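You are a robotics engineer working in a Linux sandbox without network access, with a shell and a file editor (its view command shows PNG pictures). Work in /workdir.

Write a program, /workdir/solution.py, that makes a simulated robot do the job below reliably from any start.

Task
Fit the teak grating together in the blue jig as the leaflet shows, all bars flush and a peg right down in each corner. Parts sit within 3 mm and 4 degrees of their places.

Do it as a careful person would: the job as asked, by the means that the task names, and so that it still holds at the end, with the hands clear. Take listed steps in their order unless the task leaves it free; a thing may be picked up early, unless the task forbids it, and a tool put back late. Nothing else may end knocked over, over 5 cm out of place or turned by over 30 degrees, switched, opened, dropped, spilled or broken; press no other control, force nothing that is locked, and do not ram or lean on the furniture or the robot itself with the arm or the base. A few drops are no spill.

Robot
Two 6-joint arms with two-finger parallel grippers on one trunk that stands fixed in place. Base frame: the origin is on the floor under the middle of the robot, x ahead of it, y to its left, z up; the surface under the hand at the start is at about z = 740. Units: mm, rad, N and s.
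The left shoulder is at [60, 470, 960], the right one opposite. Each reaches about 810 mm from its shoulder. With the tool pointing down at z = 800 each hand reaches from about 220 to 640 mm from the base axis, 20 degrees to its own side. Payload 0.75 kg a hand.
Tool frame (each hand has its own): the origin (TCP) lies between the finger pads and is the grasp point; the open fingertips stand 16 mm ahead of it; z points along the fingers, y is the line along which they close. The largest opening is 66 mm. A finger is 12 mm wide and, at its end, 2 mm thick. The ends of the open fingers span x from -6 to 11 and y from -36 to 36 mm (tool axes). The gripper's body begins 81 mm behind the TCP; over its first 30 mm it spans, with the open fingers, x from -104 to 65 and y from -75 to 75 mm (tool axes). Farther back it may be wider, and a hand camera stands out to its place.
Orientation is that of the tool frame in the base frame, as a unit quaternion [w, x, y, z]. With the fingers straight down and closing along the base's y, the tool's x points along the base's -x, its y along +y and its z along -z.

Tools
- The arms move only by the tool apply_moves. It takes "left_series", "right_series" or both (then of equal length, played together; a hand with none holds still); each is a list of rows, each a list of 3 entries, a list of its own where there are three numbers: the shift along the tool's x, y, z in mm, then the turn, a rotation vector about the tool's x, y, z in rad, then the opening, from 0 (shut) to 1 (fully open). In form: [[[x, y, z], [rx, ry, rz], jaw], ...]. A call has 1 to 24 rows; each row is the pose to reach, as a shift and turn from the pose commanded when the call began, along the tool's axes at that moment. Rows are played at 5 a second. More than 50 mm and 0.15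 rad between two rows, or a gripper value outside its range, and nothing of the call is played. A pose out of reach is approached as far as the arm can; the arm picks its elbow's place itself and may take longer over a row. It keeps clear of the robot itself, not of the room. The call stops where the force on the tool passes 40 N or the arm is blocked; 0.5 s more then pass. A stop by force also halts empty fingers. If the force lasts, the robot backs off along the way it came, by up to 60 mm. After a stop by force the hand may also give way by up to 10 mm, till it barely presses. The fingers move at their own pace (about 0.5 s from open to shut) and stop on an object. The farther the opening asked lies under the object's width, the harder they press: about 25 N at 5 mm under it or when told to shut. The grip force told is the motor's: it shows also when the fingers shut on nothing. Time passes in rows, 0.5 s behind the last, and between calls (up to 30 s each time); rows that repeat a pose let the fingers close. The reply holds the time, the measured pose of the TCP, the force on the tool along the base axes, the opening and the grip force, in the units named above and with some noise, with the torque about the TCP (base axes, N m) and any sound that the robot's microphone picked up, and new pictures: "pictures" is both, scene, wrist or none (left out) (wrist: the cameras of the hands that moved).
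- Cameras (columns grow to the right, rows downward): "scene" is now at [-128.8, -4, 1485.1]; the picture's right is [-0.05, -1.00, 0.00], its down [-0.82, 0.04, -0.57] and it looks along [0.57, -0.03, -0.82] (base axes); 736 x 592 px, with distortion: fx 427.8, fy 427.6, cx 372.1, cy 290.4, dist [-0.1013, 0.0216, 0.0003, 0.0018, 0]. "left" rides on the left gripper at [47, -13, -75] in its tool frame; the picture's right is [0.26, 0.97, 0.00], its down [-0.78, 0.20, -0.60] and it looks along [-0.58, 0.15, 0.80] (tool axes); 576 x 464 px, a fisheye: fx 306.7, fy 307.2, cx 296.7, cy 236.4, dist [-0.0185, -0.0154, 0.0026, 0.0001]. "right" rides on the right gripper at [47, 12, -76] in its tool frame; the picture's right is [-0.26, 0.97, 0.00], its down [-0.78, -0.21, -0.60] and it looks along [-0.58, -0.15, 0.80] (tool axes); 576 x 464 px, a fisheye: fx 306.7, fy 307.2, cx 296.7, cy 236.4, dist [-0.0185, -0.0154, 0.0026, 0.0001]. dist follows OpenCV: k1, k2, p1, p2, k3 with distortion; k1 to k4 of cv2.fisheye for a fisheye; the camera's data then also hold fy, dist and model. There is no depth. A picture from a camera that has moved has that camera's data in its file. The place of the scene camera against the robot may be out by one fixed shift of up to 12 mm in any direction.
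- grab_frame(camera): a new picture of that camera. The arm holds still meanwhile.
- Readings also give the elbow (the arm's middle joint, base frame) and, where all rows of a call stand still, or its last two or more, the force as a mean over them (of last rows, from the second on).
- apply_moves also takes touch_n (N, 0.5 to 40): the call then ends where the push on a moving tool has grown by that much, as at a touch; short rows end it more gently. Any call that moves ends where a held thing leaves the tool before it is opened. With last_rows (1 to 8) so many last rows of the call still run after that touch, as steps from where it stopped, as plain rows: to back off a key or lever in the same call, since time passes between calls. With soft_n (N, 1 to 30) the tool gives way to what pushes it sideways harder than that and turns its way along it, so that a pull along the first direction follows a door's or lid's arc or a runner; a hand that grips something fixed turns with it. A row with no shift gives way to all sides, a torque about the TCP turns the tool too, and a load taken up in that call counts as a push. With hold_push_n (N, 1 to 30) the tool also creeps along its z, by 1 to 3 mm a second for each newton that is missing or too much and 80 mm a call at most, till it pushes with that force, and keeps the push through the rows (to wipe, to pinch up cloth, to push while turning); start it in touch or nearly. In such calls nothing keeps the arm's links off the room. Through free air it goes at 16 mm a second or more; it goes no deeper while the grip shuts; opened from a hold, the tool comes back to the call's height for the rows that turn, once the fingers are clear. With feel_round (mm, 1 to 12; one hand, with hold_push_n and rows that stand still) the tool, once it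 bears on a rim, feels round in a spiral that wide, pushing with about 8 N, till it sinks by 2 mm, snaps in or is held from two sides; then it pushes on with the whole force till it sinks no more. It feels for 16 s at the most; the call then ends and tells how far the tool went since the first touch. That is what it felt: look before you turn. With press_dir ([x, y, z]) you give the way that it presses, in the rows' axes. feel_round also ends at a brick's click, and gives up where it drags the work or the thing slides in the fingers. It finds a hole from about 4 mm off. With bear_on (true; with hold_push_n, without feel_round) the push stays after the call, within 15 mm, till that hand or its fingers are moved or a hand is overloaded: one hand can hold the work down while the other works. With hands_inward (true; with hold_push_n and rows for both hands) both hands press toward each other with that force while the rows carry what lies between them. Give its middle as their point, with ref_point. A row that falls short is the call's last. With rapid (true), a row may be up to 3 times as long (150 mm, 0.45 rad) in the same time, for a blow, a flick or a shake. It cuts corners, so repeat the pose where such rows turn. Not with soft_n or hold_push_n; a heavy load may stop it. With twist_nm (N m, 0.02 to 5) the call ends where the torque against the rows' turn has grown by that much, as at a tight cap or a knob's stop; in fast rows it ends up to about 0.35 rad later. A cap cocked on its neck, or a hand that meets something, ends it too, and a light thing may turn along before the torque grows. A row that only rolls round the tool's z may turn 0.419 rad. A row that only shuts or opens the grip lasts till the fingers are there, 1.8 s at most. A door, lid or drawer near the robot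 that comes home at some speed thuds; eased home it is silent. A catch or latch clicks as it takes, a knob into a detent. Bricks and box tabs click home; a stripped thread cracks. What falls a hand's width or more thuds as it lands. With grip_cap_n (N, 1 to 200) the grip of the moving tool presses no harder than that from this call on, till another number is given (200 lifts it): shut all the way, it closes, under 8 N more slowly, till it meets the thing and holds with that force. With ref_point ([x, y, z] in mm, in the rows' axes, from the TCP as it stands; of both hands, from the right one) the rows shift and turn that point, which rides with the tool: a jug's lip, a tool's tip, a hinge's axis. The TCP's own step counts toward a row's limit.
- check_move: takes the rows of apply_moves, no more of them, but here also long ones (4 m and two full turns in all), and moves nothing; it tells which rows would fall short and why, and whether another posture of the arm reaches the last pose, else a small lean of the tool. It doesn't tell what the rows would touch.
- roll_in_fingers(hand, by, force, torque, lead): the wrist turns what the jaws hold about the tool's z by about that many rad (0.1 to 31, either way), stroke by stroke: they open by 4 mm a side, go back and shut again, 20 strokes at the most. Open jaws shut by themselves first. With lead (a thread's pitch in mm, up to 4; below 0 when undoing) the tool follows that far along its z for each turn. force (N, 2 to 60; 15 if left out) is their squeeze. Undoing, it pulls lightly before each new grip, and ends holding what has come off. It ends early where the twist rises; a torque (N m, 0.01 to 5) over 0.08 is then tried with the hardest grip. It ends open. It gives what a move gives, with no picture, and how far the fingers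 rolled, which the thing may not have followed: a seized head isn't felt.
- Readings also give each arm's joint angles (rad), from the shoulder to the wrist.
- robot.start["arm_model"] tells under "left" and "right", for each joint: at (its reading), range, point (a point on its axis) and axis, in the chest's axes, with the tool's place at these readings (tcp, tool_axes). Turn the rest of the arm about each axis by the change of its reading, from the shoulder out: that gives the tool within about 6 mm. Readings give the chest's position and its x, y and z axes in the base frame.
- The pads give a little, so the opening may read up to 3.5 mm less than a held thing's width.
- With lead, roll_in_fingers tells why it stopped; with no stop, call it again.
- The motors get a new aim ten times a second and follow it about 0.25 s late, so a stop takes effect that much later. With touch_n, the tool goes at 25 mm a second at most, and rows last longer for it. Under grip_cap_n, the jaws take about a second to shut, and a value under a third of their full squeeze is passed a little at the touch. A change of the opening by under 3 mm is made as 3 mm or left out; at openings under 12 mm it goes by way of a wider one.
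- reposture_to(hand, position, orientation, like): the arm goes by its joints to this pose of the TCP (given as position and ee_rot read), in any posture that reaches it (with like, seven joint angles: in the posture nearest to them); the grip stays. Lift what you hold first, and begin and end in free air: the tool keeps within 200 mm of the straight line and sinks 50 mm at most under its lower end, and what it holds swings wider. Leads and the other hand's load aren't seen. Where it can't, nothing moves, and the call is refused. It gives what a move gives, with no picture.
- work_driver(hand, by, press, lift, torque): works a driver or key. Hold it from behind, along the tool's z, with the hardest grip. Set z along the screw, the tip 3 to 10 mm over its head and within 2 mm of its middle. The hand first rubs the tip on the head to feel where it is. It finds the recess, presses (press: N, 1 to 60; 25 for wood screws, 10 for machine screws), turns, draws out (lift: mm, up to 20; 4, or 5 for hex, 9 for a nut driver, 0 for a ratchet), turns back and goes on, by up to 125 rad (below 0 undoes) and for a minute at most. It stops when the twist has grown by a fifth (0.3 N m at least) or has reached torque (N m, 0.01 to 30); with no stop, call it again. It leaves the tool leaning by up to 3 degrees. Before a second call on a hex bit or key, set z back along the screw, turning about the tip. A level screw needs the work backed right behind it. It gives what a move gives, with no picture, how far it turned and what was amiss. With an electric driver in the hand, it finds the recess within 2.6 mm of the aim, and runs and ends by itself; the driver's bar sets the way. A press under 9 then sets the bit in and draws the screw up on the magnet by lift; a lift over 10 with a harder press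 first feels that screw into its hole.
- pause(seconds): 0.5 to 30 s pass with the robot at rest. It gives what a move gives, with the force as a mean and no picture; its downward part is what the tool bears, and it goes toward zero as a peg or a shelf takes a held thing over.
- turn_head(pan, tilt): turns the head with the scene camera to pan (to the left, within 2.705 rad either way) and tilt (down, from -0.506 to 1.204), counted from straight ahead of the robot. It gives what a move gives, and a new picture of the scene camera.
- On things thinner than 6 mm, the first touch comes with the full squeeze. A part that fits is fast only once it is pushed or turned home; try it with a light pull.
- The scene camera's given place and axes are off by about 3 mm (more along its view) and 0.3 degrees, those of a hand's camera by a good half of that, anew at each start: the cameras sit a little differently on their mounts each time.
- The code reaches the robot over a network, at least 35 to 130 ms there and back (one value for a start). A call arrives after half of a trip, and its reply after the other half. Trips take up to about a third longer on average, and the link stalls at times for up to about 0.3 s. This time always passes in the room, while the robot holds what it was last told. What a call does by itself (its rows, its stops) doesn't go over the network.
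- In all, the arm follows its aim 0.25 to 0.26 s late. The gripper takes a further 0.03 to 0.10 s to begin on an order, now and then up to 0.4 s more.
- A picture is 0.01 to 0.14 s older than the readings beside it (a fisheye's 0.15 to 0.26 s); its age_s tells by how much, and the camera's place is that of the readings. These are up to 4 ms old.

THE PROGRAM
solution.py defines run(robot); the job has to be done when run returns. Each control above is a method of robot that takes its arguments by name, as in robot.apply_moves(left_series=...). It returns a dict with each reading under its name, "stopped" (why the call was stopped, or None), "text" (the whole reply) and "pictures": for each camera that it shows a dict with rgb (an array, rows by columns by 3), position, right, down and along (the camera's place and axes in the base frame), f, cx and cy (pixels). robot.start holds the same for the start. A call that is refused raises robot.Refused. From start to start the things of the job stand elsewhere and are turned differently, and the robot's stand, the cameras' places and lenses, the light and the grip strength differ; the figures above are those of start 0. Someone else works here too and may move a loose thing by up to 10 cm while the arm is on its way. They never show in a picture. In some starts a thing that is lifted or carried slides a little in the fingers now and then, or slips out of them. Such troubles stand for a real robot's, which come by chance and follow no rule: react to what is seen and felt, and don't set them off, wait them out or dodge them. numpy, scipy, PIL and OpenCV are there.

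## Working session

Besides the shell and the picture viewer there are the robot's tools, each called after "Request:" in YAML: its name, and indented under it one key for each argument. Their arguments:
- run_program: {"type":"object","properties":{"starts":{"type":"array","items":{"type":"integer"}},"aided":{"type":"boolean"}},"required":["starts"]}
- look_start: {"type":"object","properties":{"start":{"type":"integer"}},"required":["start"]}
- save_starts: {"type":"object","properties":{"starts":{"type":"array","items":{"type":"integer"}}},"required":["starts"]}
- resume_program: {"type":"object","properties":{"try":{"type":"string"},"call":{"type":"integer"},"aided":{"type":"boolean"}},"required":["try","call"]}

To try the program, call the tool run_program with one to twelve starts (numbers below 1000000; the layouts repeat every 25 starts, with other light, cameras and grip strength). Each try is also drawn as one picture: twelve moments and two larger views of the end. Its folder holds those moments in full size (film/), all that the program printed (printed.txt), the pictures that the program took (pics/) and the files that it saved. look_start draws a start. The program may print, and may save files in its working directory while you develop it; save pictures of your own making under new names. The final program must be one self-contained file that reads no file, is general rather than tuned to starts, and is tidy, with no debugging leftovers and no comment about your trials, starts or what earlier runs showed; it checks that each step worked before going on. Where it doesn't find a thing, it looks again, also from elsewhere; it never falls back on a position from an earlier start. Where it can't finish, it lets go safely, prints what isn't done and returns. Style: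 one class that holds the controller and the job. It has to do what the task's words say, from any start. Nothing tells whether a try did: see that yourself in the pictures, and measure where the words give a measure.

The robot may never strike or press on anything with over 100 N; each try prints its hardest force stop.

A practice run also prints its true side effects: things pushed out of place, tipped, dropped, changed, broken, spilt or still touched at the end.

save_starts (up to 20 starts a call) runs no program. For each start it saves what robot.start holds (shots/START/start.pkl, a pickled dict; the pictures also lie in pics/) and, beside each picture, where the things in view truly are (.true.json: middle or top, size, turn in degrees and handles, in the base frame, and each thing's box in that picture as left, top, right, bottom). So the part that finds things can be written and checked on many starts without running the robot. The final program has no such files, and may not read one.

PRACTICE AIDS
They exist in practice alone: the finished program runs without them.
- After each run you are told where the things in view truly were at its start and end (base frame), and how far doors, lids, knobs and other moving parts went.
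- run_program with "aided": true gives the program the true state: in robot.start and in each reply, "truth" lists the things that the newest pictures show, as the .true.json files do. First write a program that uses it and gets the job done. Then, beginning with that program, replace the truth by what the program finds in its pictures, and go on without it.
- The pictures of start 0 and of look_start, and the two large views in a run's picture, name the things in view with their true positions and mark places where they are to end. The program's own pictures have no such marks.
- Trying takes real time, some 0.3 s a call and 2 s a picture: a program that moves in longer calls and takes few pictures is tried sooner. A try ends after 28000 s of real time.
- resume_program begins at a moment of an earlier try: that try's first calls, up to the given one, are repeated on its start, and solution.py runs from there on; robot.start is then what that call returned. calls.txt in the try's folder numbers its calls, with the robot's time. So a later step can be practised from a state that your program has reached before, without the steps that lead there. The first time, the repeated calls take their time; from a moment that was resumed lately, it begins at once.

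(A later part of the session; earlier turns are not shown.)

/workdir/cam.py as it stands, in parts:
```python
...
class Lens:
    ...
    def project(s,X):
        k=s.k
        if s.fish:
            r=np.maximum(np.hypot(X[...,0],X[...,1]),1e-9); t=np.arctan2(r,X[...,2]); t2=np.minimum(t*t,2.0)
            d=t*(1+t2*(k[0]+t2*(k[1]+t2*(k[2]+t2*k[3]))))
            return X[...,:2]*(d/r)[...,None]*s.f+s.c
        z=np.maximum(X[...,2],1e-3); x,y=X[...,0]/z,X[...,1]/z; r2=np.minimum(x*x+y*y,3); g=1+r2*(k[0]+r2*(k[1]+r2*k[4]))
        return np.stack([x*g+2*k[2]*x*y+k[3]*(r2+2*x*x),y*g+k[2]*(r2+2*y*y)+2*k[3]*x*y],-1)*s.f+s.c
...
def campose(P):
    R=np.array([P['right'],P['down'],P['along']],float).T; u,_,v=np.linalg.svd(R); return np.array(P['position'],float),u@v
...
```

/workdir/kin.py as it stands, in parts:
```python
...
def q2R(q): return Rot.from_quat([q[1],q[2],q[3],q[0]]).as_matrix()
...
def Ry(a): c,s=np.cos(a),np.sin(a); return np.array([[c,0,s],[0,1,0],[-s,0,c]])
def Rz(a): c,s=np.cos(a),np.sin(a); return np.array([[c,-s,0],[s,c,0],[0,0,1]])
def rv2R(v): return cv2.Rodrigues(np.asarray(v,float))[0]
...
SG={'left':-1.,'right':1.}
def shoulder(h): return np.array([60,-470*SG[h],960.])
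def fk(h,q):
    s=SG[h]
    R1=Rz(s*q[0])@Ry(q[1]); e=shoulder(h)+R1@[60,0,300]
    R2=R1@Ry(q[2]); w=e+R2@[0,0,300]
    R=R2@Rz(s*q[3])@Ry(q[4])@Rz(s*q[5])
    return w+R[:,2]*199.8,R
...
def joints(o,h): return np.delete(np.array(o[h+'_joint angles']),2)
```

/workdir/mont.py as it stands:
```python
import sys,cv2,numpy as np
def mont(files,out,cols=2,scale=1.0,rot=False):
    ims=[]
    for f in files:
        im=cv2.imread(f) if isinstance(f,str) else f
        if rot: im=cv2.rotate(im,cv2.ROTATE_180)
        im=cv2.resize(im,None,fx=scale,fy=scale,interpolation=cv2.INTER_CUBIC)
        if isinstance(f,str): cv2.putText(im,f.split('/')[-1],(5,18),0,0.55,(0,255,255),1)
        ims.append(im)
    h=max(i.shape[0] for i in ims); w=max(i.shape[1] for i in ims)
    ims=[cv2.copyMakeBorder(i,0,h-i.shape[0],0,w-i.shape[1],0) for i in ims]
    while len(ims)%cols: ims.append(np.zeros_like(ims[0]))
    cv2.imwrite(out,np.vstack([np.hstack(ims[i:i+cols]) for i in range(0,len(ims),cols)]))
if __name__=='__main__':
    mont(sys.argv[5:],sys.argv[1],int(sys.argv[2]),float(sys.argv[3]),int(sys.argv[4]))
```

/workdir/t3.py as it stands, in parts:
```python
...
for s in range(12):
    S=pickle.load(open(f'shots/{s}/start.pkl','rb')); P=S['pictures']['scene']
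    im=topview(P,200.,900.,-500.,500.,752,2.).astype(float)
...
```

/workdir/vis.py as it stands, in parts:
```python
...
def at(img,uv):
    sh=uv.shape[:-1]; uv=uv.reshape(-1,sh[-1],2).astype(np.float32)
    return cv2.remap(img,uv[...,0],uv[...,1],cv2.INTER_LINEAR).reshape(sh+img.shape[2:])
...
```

View /workdir/v/a.png

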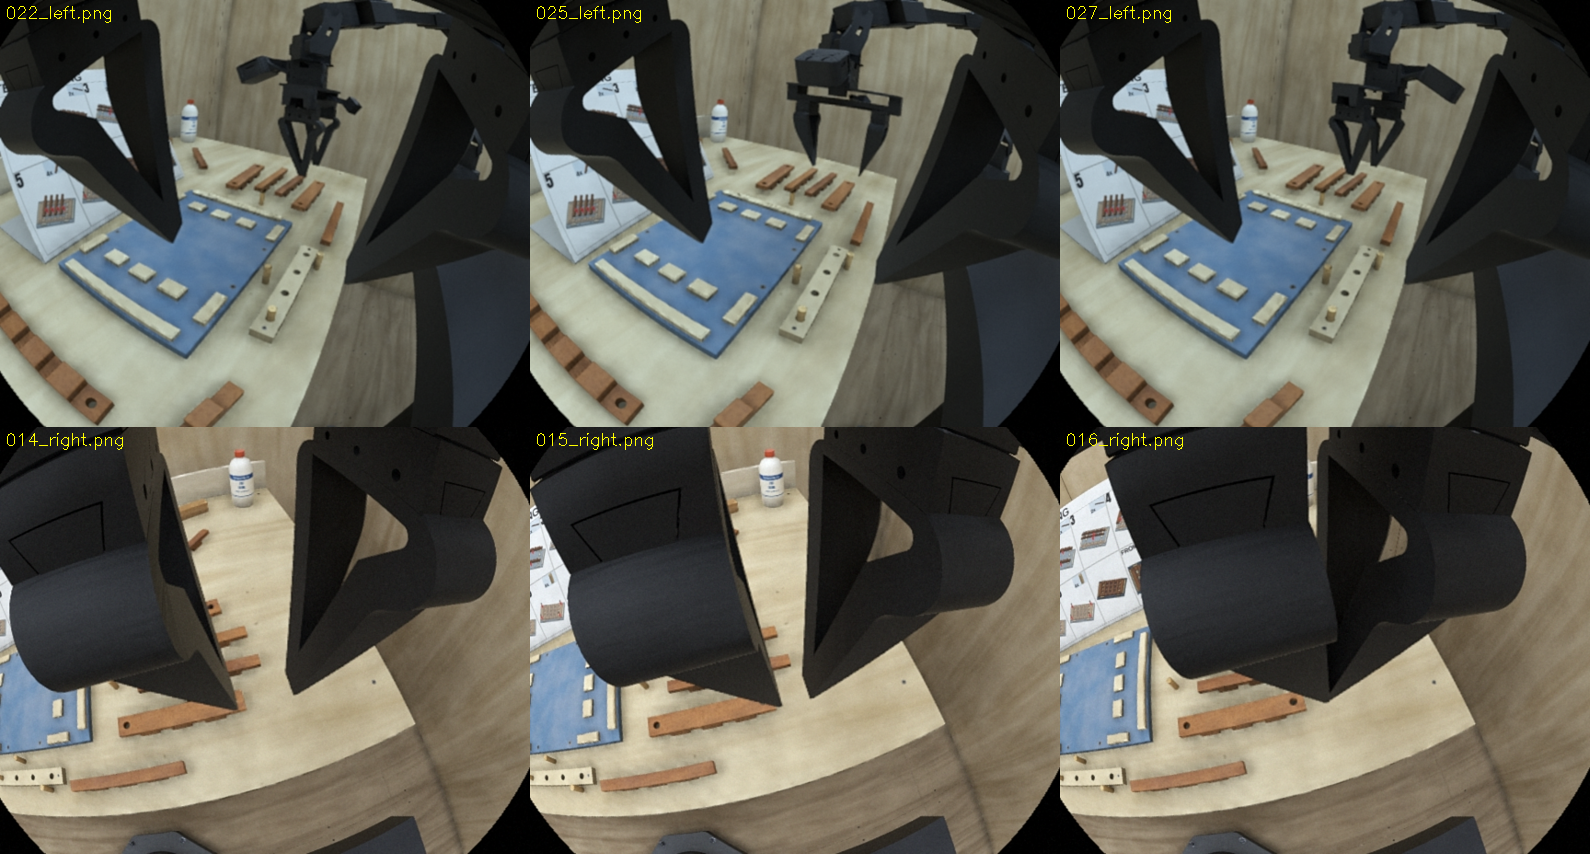

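```bash
cd /workdir; cat > t1.py <<'EOF'
from cam import *
from mont import mont
L=pickle.load(open('runs/007_start0/log.pkl','rb'))
print([(h,o[h+'_width'],o[h+'_gripper_force']) for t,h,o,q in L if t=='jaw'])
ims=[]
for t,h,o,q in L:
    if t!='side': continue
    P=o['pictures']['left']; p,R=campose(P); R=rv2R(np.radians([0.3,-1.2,1.6]))@R; p=p+[-9,1,-1]
    pt,Rt=fk('right',joints(o,'right')+np.array([-22.1,7.5,-13.6,47.3,28.1,9.6])/1000)
    ax=0 if len(ims)!=1 else 1
    A,Z=np.meshgrid(np.arange(-120,120,.45),np.arange(-200,40,.45)); X=np.zeros(A.shape+(3,)); X[...,ax]=A; X[...,2]=Z
    if ax==0: X[...,1]=33*np.sign(((p-pt)@Rt)[1])
    uv=Lens(P).project((X@Rt.T+pt-p)@R).astype(np.float32)
    im=cv2.remap(P['rgb'][...,::-1],uv[...,0],uv[...,1],cv2.INTER_CUBIC); im=(255*(im/255)**.55).astype(np.uint8)
    for a in range(-100,101,20):
        for z in range(-180,21,20): cv2.circle(im,(int((a+120)/.45),int((z+200)/.45)),1+2*(a==0 and z==0),(0,0,255),-1)
    ims.append(im)
mont(ims,'v/a.png',3,1)
ims=[]
for t,h,o,q in L:
    if t=='jaw' and h=='right' and o[h+'_width']>5:
        im=cv2.rotate(o['pictures'][h]['rgb'][...,::-1].copy(),cv2.ROTATE_180)[170:340,160:420]; ims.append((255*(im/255)**.5).astype(np.uint8))
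mont(ims,'v/b.png',2,3)
EOF
python3 t1.py
```

```text
[('left', 40.0, 0.1), ('left', 19.8, 0.0), ('left', 9.9, 0.1), ('left', 0.0, 18.9), ('left', 65.9, 0.1), ('right', 40.0, 0.1), ('right', 19.8, 0.1), ('right', 9.9, 0.2), ('right', 0.0, 19.2), ('right', 65.9, 0.1)]
```

View /workdir/v/a.png

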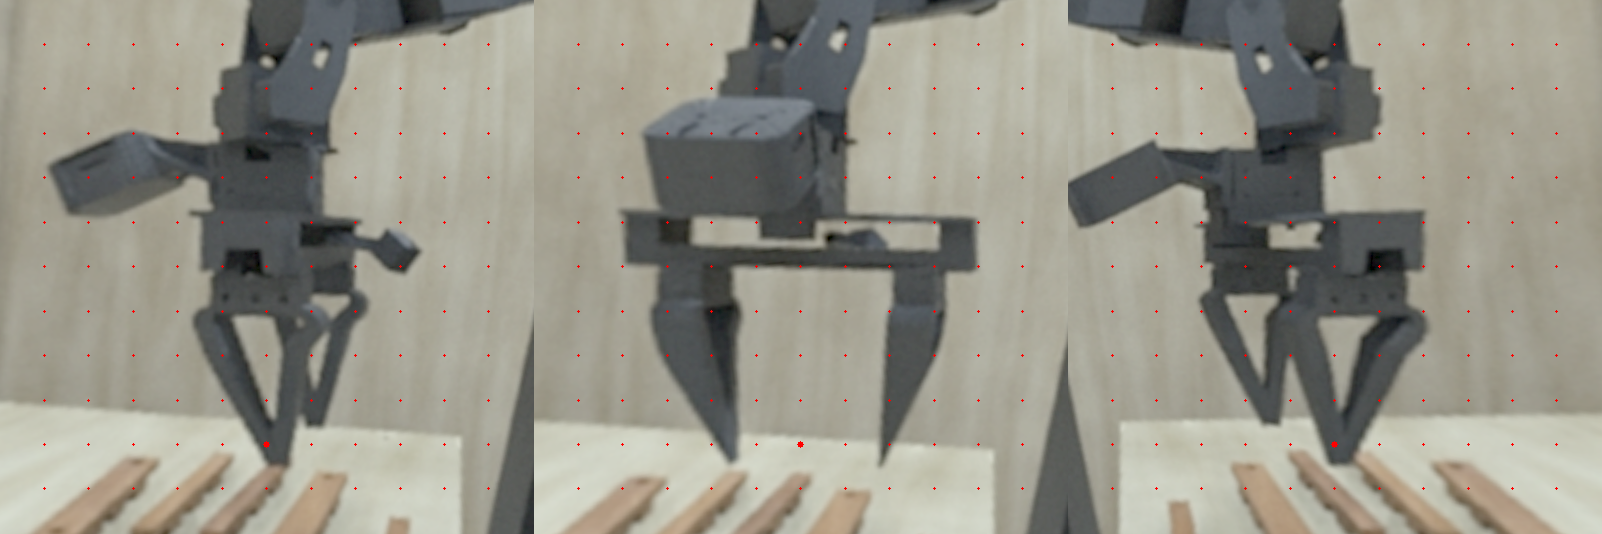

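View /workdir/v/b.png

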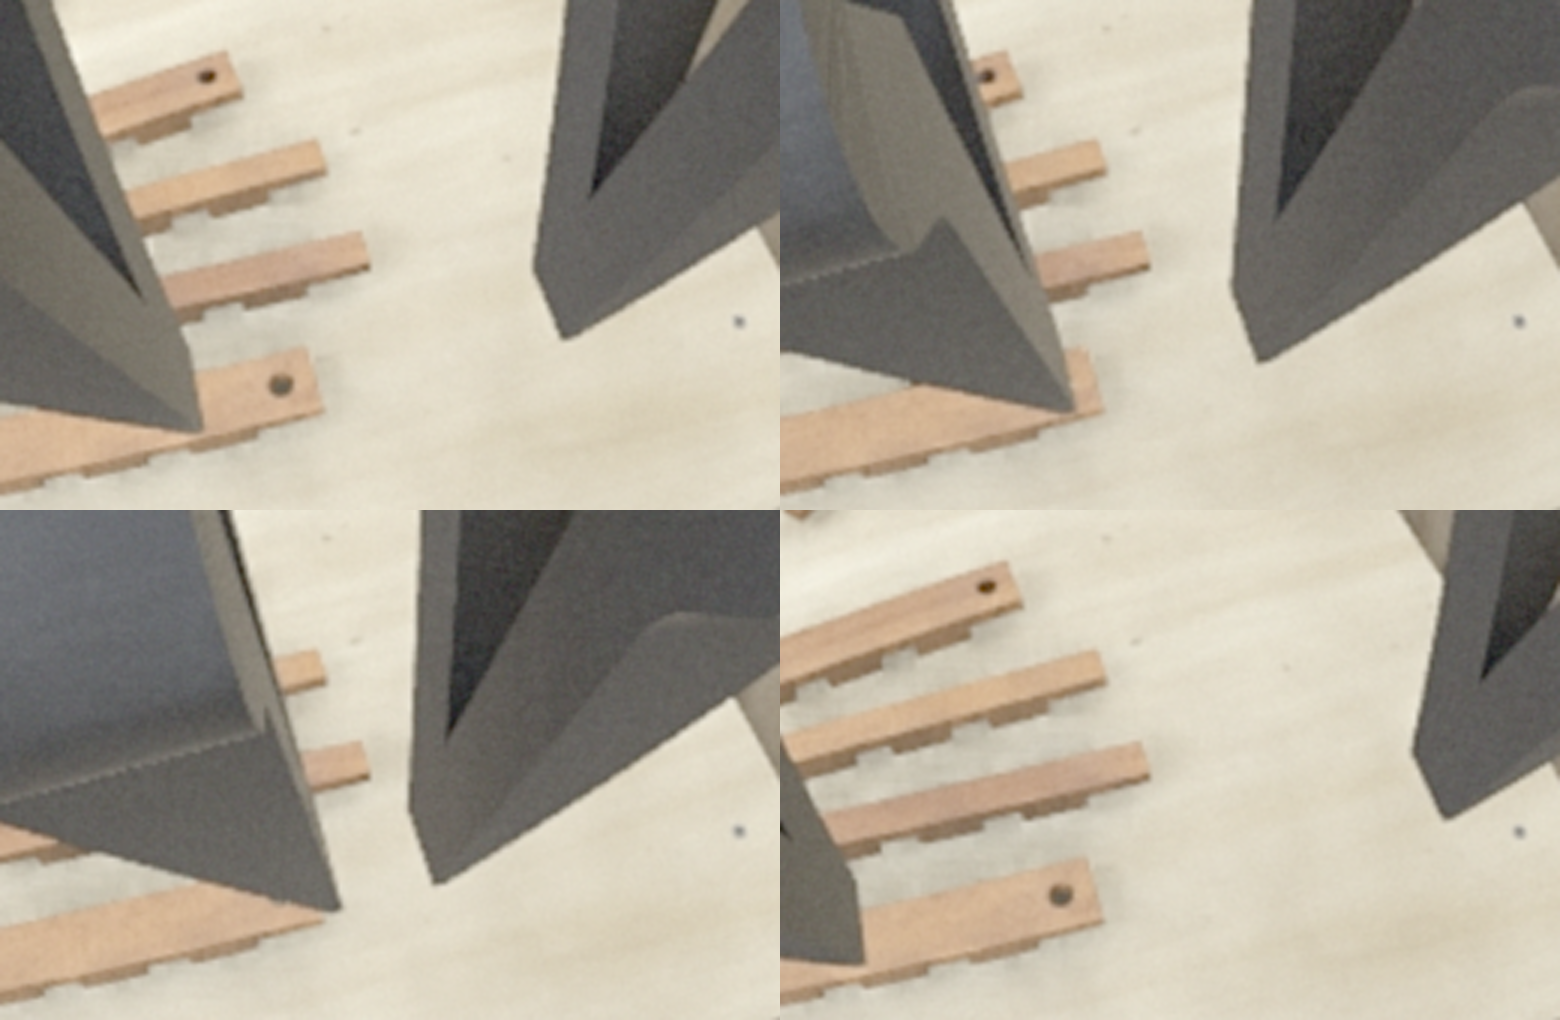

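```bash
cd /workdir; cat > fing.py <<'EOF'
from vis import *
from mont import mont
np.set_printoptions(linewidth=200,suppress=True)
NOM={'left':(np.array([47.1,-12.55,-74.95]),np.array([-0.5433,-0.4186,1.2640])),'right':(np.array([47.25,12.65,-74.75]),np.array([-0.4478,-0.5822,1.7592]))}
V=[]
def add(key,h,o):
    P=o['pictures'][h]; p,R=campose(P); Rt=q2R(o[h+'_ee_rot'])
    V.append(NS(key=(key,h),h=h,w=o[h+'_width'],lens=Lens(P),g=P['rgb'].astype(np.float32).mean(2),rgb=P['rgb'],p=NOM[h][0],R=rv2R(NOM[h][1])))
for s in range(1,12):
    S=pickle.load(open(f'shots/{s}/start.pkl','rb'))
    for h in SG: add(s,h,S)
for t,h,o,q in pickle.load(open('runs/007_start0/log.pkl','rb')):
    if t=='jaw' and o[h+'_width']>5: add(0,h,o)
keys=sorted(set(v.key for v in V))
# tip x0,x1,z ; far slope ; near slope ; thickness0, thickness slope ; inner y offset
g=np.array([0,9,12,-.45,.25,1.,.45,0]); g0=g.copy()
def pts(g,w):
    s=np.linspace(2,26,10)[:,None]; t=np.linspace(.2,.8,5)[:,None]; X=[];T=[];O=[]
    for k in(-1,1):
        a=np.array([g[0],k*(w/2+g[7]),g[2]]); b=np.array([g[1],k*(w/2+g[7]),g[2]])
        for base,d,par,out in((a,np.array([g[3],0,-1]),s,[-1,-k*3,0]),(a,b-a,t,[0,-k,1]),(b+[0,k*g[5],0],np.array([g[4],k*g[6],-1]),s,[1,k,0.5])):
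            X.append(base+d*par); T.append(np.tile(d/np.linalg.norm(d),(len(par),1))); O.append(np.tile(out,(len(par),1)))
    return map(np.concatenate,(X,T,O))
m={k:np.zeros(6) for k in keys}
def proj(v,X,d): return v.lens.project((X-v.p-d[:3])@(rv2R(d[3:])@v.R))
for it,reach in enumerate((16,12,8,6,4,3,3,3)):
    n=8+6*len(keys); H=np.zeros((n,n)); b=np.zeros(n); rr=[]
    for v in V:
        d=m[v.key]; X,T,O=pts(g,v.w); uv=proj(v,X,d); t=proj(v,X+T*.3,d)-uv; t/=np.linalg.norm(t,axis=1,keepdims=True); N=np.stack([t[:,1],-t[:,0]],1)
        N*=np.sign(((proj(v,X+O*.2,d)-uv)*N).sum(1))[:,None]
        s=np.arange(-reach-3,reach+4.); P=at(v.g,uv[:,None]+s[None,:,None]*N[:,None]); st=np.log(P[:,5:-1]+10)-np.log(P[:,1:-5]+10); j=st.argmax(1); i=np.arange(len(j))
        ok=st[i,j]>.6; Q=np.diff(P[i[:,None],j[:,None]+np.arange(7)],axis=1); Q=np.maximum(Q-.25*Q.max(1,keepdims=True),0)+1e-9
        r=j-reach+(Q*(np.arange(6)-2.5)).sum(1)/Q.sum(1); J=np.zeros((len(r),n)); k=keys.index(v.key)
        for a in range(8): J[:,a]=((proj(v,next(pts(g+np.eye(8)[a]*1e-3,v.w)),d)-uv)*N).sum(1)/1e-3
        for a in range(6): J[:,8+6*k+a]=((proj(v,X,d+np.eye(6)[a]*1e-4)-uv)*N).sum(1)/1e-4
        w=ok/(1+(r/max(.5,reach/3))**2)**2/.5**2; H+=J.T@(J*w[:,None]); b+=J.T@(w*r); rr.append(r[ok]); v.uv=uv
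    pr=np.r_[[.01]*7,[1],np.tile([1/1.5**2]*3+[1/.003**2]*3,len(keys))]; x0=np.r_[g-g0,np.concatenate([m[k] for k in keys])]
    x=np.linalg.solve(H+np.diag(pr),b-pr*x0); g=g+x[:8]
    for k,d in zip(keys,x[8:].reshape(-1,6)): m[k]=m[k]+d
    print(it,g.round(3),np.median(np.abs(np.concatenate(rr))).round(2))
for k in keys[:8]: print(k,m[k][:3].round(1),(m[k][3:]*1000).round(1),'cam frame',(m[k][:3]@rv2R(NOM[k[1]][1])).round(1))
print(np.array(list(m.values())).std(0))
ims=[]
for v in (V[0],V[5],V[-3],V[-2]):
    im=cv2.resize(v.rgb[120:320,150:440,::-1],None,fx=2.6,fy=2.6)
    for u in v.uv: cv2.circle(im,(int((u[0]-150+.5)*2.6),int((u[1]-120+.5)*2.6)),1,(0,0,255),-1)
    ims.append(im)
mont(ims,'v/a.png',2,.8,1)
EOF
python3 fing.py
```

```text
0 [-1.369  8.22  18.581 -0.132  0.217  0.33   0.362  0.672] 4.72
1 [-2.344  8.236 19.211 -0.151  0.213  0.285  0.389  0.631] 1.05
2 [-2.321  8.252 19.232 -0.162  0.212  0.189  0.392  0.615] 0.29
3 [-2.22   8.294 19.123 -0.169  0.21   0.179  0.398  0.585] 0.29
4 [-2.117  8.321 18.979 -0.174  0.209  0.269  0.403  0.555] 0.29
5 [-2.     8.336 18.829 -0.182  0.208  0.428  0.408  0.522] 0.28
6 [-1.891  8.333 18.698 -0.189  0.207  0.629  0.41   0.481] 0.25
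7 [-1.784  8.346 18.55  -0.194  0.206  0.813  0.413  0.429] 0.24
(0, 'left') [ 3.4  1.3 -0.3] [1.6 3.4 3.5] cam frame [ 2.1 -2.2 -2. ]
(0, 'right') [-2.1  0.2  1.2] [-5.4  0.4  1.1] cam frame [0.8 0.9 2.2]
(1, 'left') [-0.5 -0.7 -1.1] [ 4.6 -0.8 -1.2] cam frame [-0.8  0.9 -0.7]
(1, 'right') [ 0.6 -0.8 -0.5] [-3.8 -0.2  1.9] cam frame [-1.   0.  -0.6]
(2, 'left') [-1.7  1.2  4.4] [ 4.9  1.1 -1.7] cam frame [ 0.8 -1.1  4.7]
(2, 'right') [-1.7  0.9  1.1] [-3.6 -0.2 -1.3] cam frame [1.3 0.5 1.7]
(3, 'left') [1.9 1.6 0.8] [ 1.8  1.9 -0.8] cam frame [ 2.  -1.6 -0.1]
(3, 'right') [0.1 0.6 0.2] [-3.8 -1.7 -0.3] cam frame [ 0.5 -0.3  0. ]
[1.37837899 0.88438628 1.51962871 0.00388104 0.00111922 0.00174561]
```

View /workdir/v/a.png

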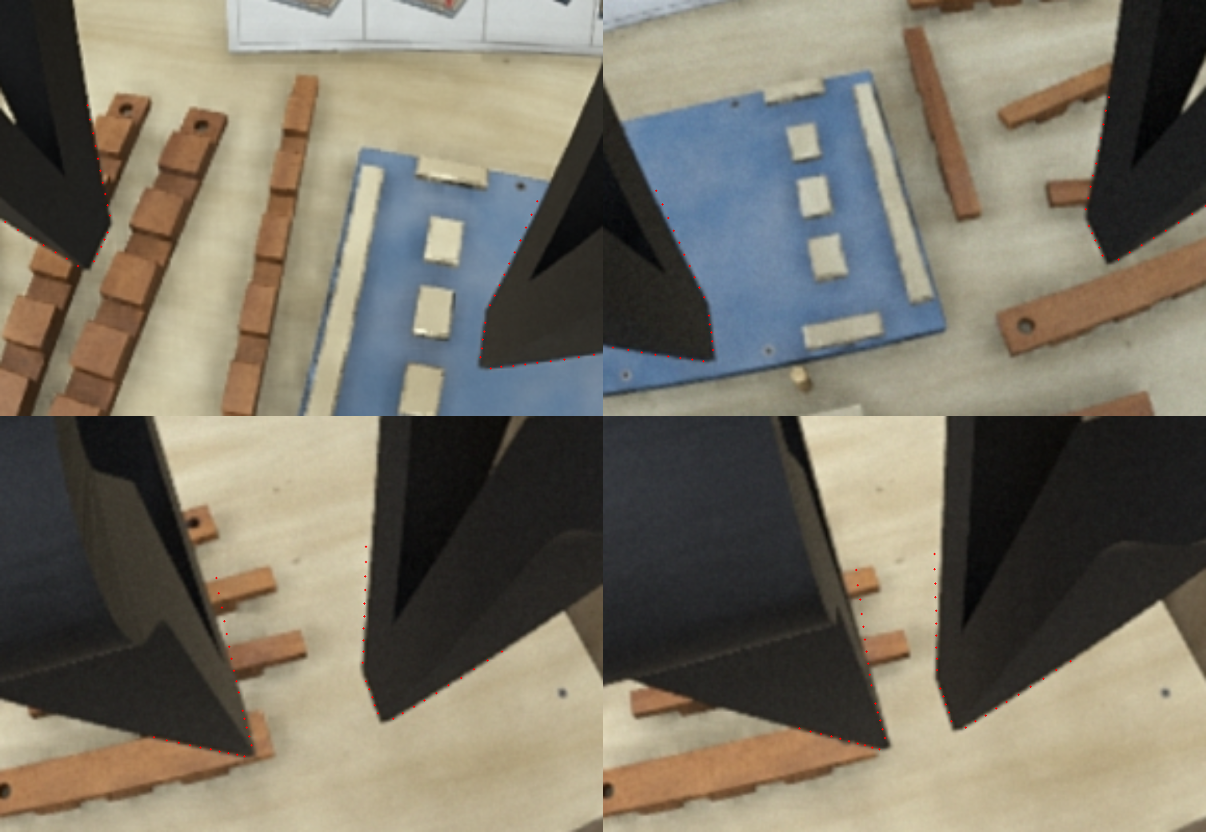

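```bash
cd /workdir; sed -i 's/g=np.array(\[0,9,12,-.45,.25,1.,.45,0\])/g=np.array([-1.5,8.3,16,-.4,.21,1.,.41,0,0])/; s/np.array(\[g\[3\],0,-1\])/np.array([g[3],k*g[8],-1])/; s/n=8+6/n=9+6/; s/for a in range(8): J\[:,a\]=((proj(v,next(pts(g+np.eye(8)/for a in range(9): J[:,a]=((proj(v,next(pts(g+np.eye(9)/; s/J\[:,8+6/J[:,9+6/; s/\[.01\]\*7,\[1\],/[.01]*7,[1,1],/; s/g=g+x\[:8\]/g=g+x[:9]/; s/x\[8:\]/x[9:]/; s/(16,12,8,6,4,3,3,3)/(16,16,12,12,8,8,6,6,4,4,3,3,3,3,3)/; s/    print(it,/    if it%3==2: print(it,/' fing.py; python3 fing.py
```

```text
2 [-1.463  8.409 17.593 -0.363  0.201  2.042  0.431  0.073  0.101] 0.14
5 [-1.458  8.395 17.599 -0.359  0.201  2.092  0.43   0.076  0.099] 0.11
8 [-1.441  8.398 17.588 -0.356  0.2    2.095  0.432  0.075  0.098] 0.11
11 [-1.434  8.401 17.583 -0.355  0.2    2.094  0.432  0.074  0.097] 0.1
14 [-1.434  8.403 17.58  -0.356  0.2    2.088  0.432  0.073  0.097] 0.1
(0, 'left') [ 3.5  0.9 -0.1] [-1.9  2.   3. ] cam frame [ 1.8 -2.5 -1.9]
(0, 'right') [-2.1  0.5  1.4] [-2.4 -0.3  0.6] cam frame [1.  0.7 2.3]
(1, 'left') [-0.5 -1.2 -1.1] [ 0.  -1.1 -1.1] cam frame [-1.3  0.8 -0.8]
(1, 'right') [ 0.6 -0.5 -0.5] [-0.6 -0.3  1.9] cam frame [-0.7 -0.  -0.7]
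(2, 'left') [-1.7  0.6  4.4] [-0.7  1.1 -2.3] cam frame [ 0.2 -1.2  4.5]
(2, 'right') [-1.8  1.3  1.1] [ 0.8  0.3 -1.4] cam frame [1.8 0.5 1.8]
(3, 'left') [1.9 1.2 0.9] [-1.9  1.8 -0.5] cam frame [ 1.7 -1.7 -0.2]
(3, 'right') [0.  0.9 0.1] [-0.2 -1.1 -1.1] cam frame [ 0.9 -0.3 -0. ]
[1.41069675 0.89920027 1.53059732 0.00109832 0.00079916 0.00170102]
```

```bash
cd /workdir
cat > t1.py <<'EOF'
from cam import *
np.set_printoptions(linewidth=200,suppress=True)
L=pickle.load(open('runs/004_start0/log.pkl','rb'))
def axes(h,q):
    s=SG[h]; S=shoulder(h); R0=Rz(s*q[0]); R1=R0@Ry(q[1]); e=S+R1@[60,0,300]; R2=R1@Ry(q[2]); w=e+R2@[0,0,300]; R3=R2@Rz(s*q[3]); R=R3@Ry(q[4])
    return np.array([[0,0,s],R0[:,1],R0[:,1],s*R2[:,2],R3[:,1],s*R[:,2]]),np.array([S,S,e,w,w,w])
D=[];prev={}
for t,h,o,qc in L[4:]:
    q=joints(o,h); A,C=axes(h,q); tcp=np.array(o[h+'_position'])
    tau=(np.cross(A,tcp-C)@np.array(o[h+'_force']))/1000+A@np.array(o[h+'_ft_torque'])
    tw=(np.cross(A,C[3]-C)@np.array(o[h+'_force']))/1000
    com=C[3]+0.4*(tcp-C[3]); lev=lambda P,j:np.hypot(*(P-C[0])[:2])-np.hypot(*(C[j]-C[0])[:2])
    D.append((t=='cal',*(qc-q),*tau,*tw,*(A@np.array(o[h+'_ft_torque'])),*(q-prev.get(h,q)),lev(C[2],0),lev(com,0),lev(com,2))); prev[h]=q
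D=np.array(D,float); dq=D[:,1:7]
for name,T in(('tcp',D[:,7:13]),('wrist',D[:,13:19]),('tq',D[:,19:25])):
    print(name,[(np.polyfit(dq[:,j],T[:,j],1).round(1).tolist(),np.corrcoef(dq[:,j],T[:,j])[0,1].round(2).item()) for j in range(6) if T[:,j].std()>1e-6])
c=D[D[:,0]==1]
for j in range(6):
    for s in(-1,1):
        m=c[:,25+j]*s>0.03; y=c[m,1+j]*1000; out=''
        if j in(1,2):
            x=c[m,32]*.5+c[m,31]*.5 if j==1 else c[m,33]; k=np.polyfit(x,y,1); out=(k.round(3),x.mean().round(),x.std().round(),(y-np.polyval(k,x)).std().round(1))
        print(j,s,m.sum(),y.mean().round(1),y.std().round(1),out)
EOF
python3 t1.py
```

```text
tcp [([-26.6, 0.0], -0.18), ([15.0, 0.7], 0.26), ([-170.4, -1.0], -0.56), ([-12.3, 0.0], -0.31), ([-44.3, -0.1], -0.14), ([-3.4, 0.0], -0.38)]
wrist [([-40.0, 0.0], -0.32), ([-94.6, -2.0], -0.94), ([-36.5, -0.2], -0.42)]
tq [([1.3, -0.0], 0.07), ([1.1, -0.0], 0.08), ([1.3, -0.0], 0.05), ([-6.3, -0.0], -0.36), ([-18.9, -0.0], -0.56), ([-3.4, 0.0], -0.38)]
0 -1 18 -2.3 1.4 
0 1 16 1.7 2.1 
1 -1 19 -49.1 5.7 (array([-0.123, -2.233]), np.float64(380.0), np.float64(36.0), np.float64(3.6))
1 1 18 -6.1 6.4 (array([  0.095, -47.149]), np.float64(430.0), np.float64(23.0), np.float64(6.0))
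2 -1 19 -16.9 12.8 (array([-0.171, 36.566]), np.float64(314.0), np.float64(18.0), np.float64(12.5))
2 1 23 1.1 6.3 (array([  0.057, -15.473]), np.float64(293.0), np.float64(17.0), np.float64(6.2))
3 -1 19 -0.9 2.2 
3 1 18 2.0 2.6 
4 -1 18 -2.9 7.4 
4 1 23 2.0 6.6 
5 -1 21 -3.9 2.3 
5 1 22 4.5 3.8 
```

```bash
cd /workdir && ls && cat kin.py && cat base2.py && cat cam.py
```

```text
V.pkl
V2.pkl
ba.py
base.py
base2.py
cal.py
cam.py
fing.py
kin.py
mont.py
pics
runs
shots
solution.py
start0
t1.py
t2.py
t3.py
v
vis.py
import numpy as np, pickle, cv2
from scipy.spatial.transform import Rotation as Rot
def q2R(q): return Rot.from_quat([q[1],q[2],q[3],q[0]]).as_matrix()
def R2q(R):
    q=Rot.from_matrix(R).as_quat(); return [float(q[3]),float(q[0]),float(q[1]),float(q[2])]
def Rx(a): c,s=np.cos(a),np.sin(a); return np.array([[1,0,0],[0,c,-s],[0,s,c]])
def Ry(a): c,s=np.cos(a),np.sin(a); return np.array([[c,0,s],[0,1,0],[-s,0,c]])
def Rz(a): c,s=np.cos(a),np.sin(a); return np.array([[c,-s,0],[s,c,0],[0,0,1]])
def rv2R(v): return cv2.Rodrigues(np.asarray(v,float))[0]
def R2rv(R): return Rot.from_matrix(R).as_rotvec()
DOWN=np.diag([-1.,1,-1])
def ori(yaw=0,pitch=0,roll=0):
    return Rot.from_euler('ZYX',[yaw,-pitch,roll],degrees=True).as_matrix()@DOWN
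SG={'left':-1.,'right':1.}
def shoulder(h): return np.array([60,-470*SG[h],960.])
def fk(h,q):
    s=SG[h]
    R1=Rz(s*q[0])@Ry(q[1]); e=shoulder(h)+R1@[60,0,300]
    R2=R1@Ry(q[2]); w=e+R2@[0,0,300]
    R=R2@Rz(s*q[3])@Ry(q[4])@Rz(s*q[5])
    return w+R[:,2]*199.8,R
L1=np.hypot(60,300); A1=np.arctan2(60,300)
def ik(h,p,R):
    s=SG[h]; w=p-R[:,2]*199.8-shoulder(h); d=np.linalg.norm(w)
    c=(d*d-L1*L1-300**2)/(2*L1*300)
    if abs(c)>1: return None
    b=np.arccos(c); q0=s*np.arctan2(w[1],w[0])
    q1=np.arctan2(np.hypot(w[0],w[1]),w[2])-np.arctan2(300*np.sin(b),L1+300*c)-A1; q2=b+A1
    M=(Rz(s*q0)@Ry(q1+q2)).T@R
    return np.array([q0,q1,q2,s*np.arctan2(M[1,2],M[0,2]),np.arccos(np.clip(M[2,2],-1,1)),s*np.arctan2(M[2,1],-M[2,0])])
def joints(o,h): return np.delete(np.array(o[h+'_joint angles']),2)
class B:
    def __init__(s,robot):
        s.r=robot; s.last=robot.start; s.log=[]
        s.q={h:joints(robot.start,h) for h in SG}
        s.jaw={'left':1.,'right':1.}
    def rec(s,tag,h,o):
        s.last=o; s.log.append((tag,h,dict(o),s.q[h].copy()))
        extra=[l for l in o['text'].split('\n') if not l.startswith(('left_','right_','chest','head','time','left joints','right joints'))]
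        if extra or o['stopped']: print(tag,h,'t',o['time_s'],'dq',((s.q[h]-joints(o,h))*1000).round(0),'F',o[h+'_force'],o[h+'_ft_torque'],'w',o[h+'_width'],o['stopped'],extra)
    def sync(s,h,p,R):
        o=s.r.reposture_to(hand=h,position=list(map(float,p)),orientation=R2q(R))
        s.q[h]=ik(h,np.array(p,float),R); s.rec('sync',h,o)
    def play(s,h,qs,pics='none',tag='',**kw):
        p0,R0=fk(h,s.q[h]); rows=[]
        for q in qs:
            p,R=fk(h,q); rows.append([(R0.T@(p-p0)).tolist(),R2rv(R0.T@R).tolist(),s.jaw[h]])
        o=s.r.apply_moves(**{h+'_series':rows},pictures=pics,**kw)
        s.q[h]=np.array(qs[-1]); s.rec(tag,h,o); return o
    def goq(s,h,q,pics='none',tag='',hold=2,step=30,**kw):
        q0=s.q[h].copy(); (p0,R0),(p,R)=fk(h,q0),fk(h,q)
        n=max(1,int(np.ceil(max(np.linalg.norm(p-p0)/step,np.linalg.norm(R2rv(R0.T@R))/0.1,np.abs(q-q0).max()/0.1))))
        qs=[q0+(q-q0)*(i+1)/n for i in range(n)]+[q]*hold
        while len(qs)>24: s.play(h,qs[:20]); qs=qs[20:]
        return s.play(h,qs,pics,tag,**kw)
    def go(s,h,p,R,**kw):
        q=ik(h,np.array(p,float),R)
        if q is None or q[2]<0.3: print('unreachable',p); return
        return s.goq(h,q,**kw)
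    def save(s):
        pickle.dump(s.log,open('log.pkl','wb'))
from kin import *
class Lens:
    def __init__(s,P):
        s.f=np.array([P['f'],P.get('fy',P['f'])]); s.c=np.array([P['cx'],P['cy']]); s.k=np.asarray(P['dist'],float); s.fish=P['model']=='fisheye'
        s.K=np.array([[s.f[0],0,s.c[0]],[0,s.f[1],s.c[1]],[0,0,1]])
    def project(s,X):
        k=s.k
        if s.fish:
            r=np.maximum(np.hypot(X[...,0],X[...,1]),1e-9); t=np.arctan2(r,X[...,2]); t2=np.minimum(t*t,2.0)
            d=t*(1+t2*(k[0]+t2*(k[1]+t2*(k[2]+t2*k[3]))))
            return X[...,:2]*(d/r)[...,None]*s.f+s.c
        z=np.maximum(X[...,2],1e-3); x,y=X[...,0]/z,X[...,1]/z; r2=np.minimum(x*x+y*y,3); g=1+r2*(k[0]+r2*(k[1]+r2*k[4]))
        return np.stack([x*g+2*k[2]*x*y+k[3]*(r2+2*x*x),y*g+k[2]*(r2+2*y*y)+2*k[3]*x*y],-1)*s.f+s.c
    def rays(s,uv):
        uv=np.asarray(uv,float); k=s.k
        if s.fish:
            m=(uv-s.c)/s.f; d=np.maximum(np.linalg.norm(m,axis=-1),1e-9); t=d.copy()
            for _ in range(8):
                t2=np.minimum(t*t,2.0); t=d/(1+t2*(k[0]+t2*(k[1]+t2*(k[2]+t2*k[3]))))
            return np.concatenate([m*(np.sin(t)/d)[...,None],np.cos(t)[...,None]],-1)
        m=cv2.undistortPoints(uv.reshape(-1,1,2),s.K,k).reshape(uv.shape)
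        v=np.concatenate([m,np.ones(m.shape[:-1]+(1,))],-1); return v/np.linalg.norm(v,axis=-1,keepdims=True)
def campose(P):
    R=np.array([P['right'],P['down'],P['along']],float).T; u,_,v=np.linalg.svd(R); return np.array(P['position'],float),u@v
def topview(P,x0,x1,y0,y1,z,res,pose=None):
    p,R=pose or campose(P); L=Lens(P)
    X,Y=np.meshgrid(np.arange(x1,x0,-res),np.arange(y1,y0,-res),indexing='ij')
    uv=L.project((np.stack([X,Y,np.full_like(X,z)],-1)-p)@R).astype(np.float32)
    return cv2.remap(P['rgb'],uv[...,0],uv[...,1],cv2.INTER_CUBIC)
```

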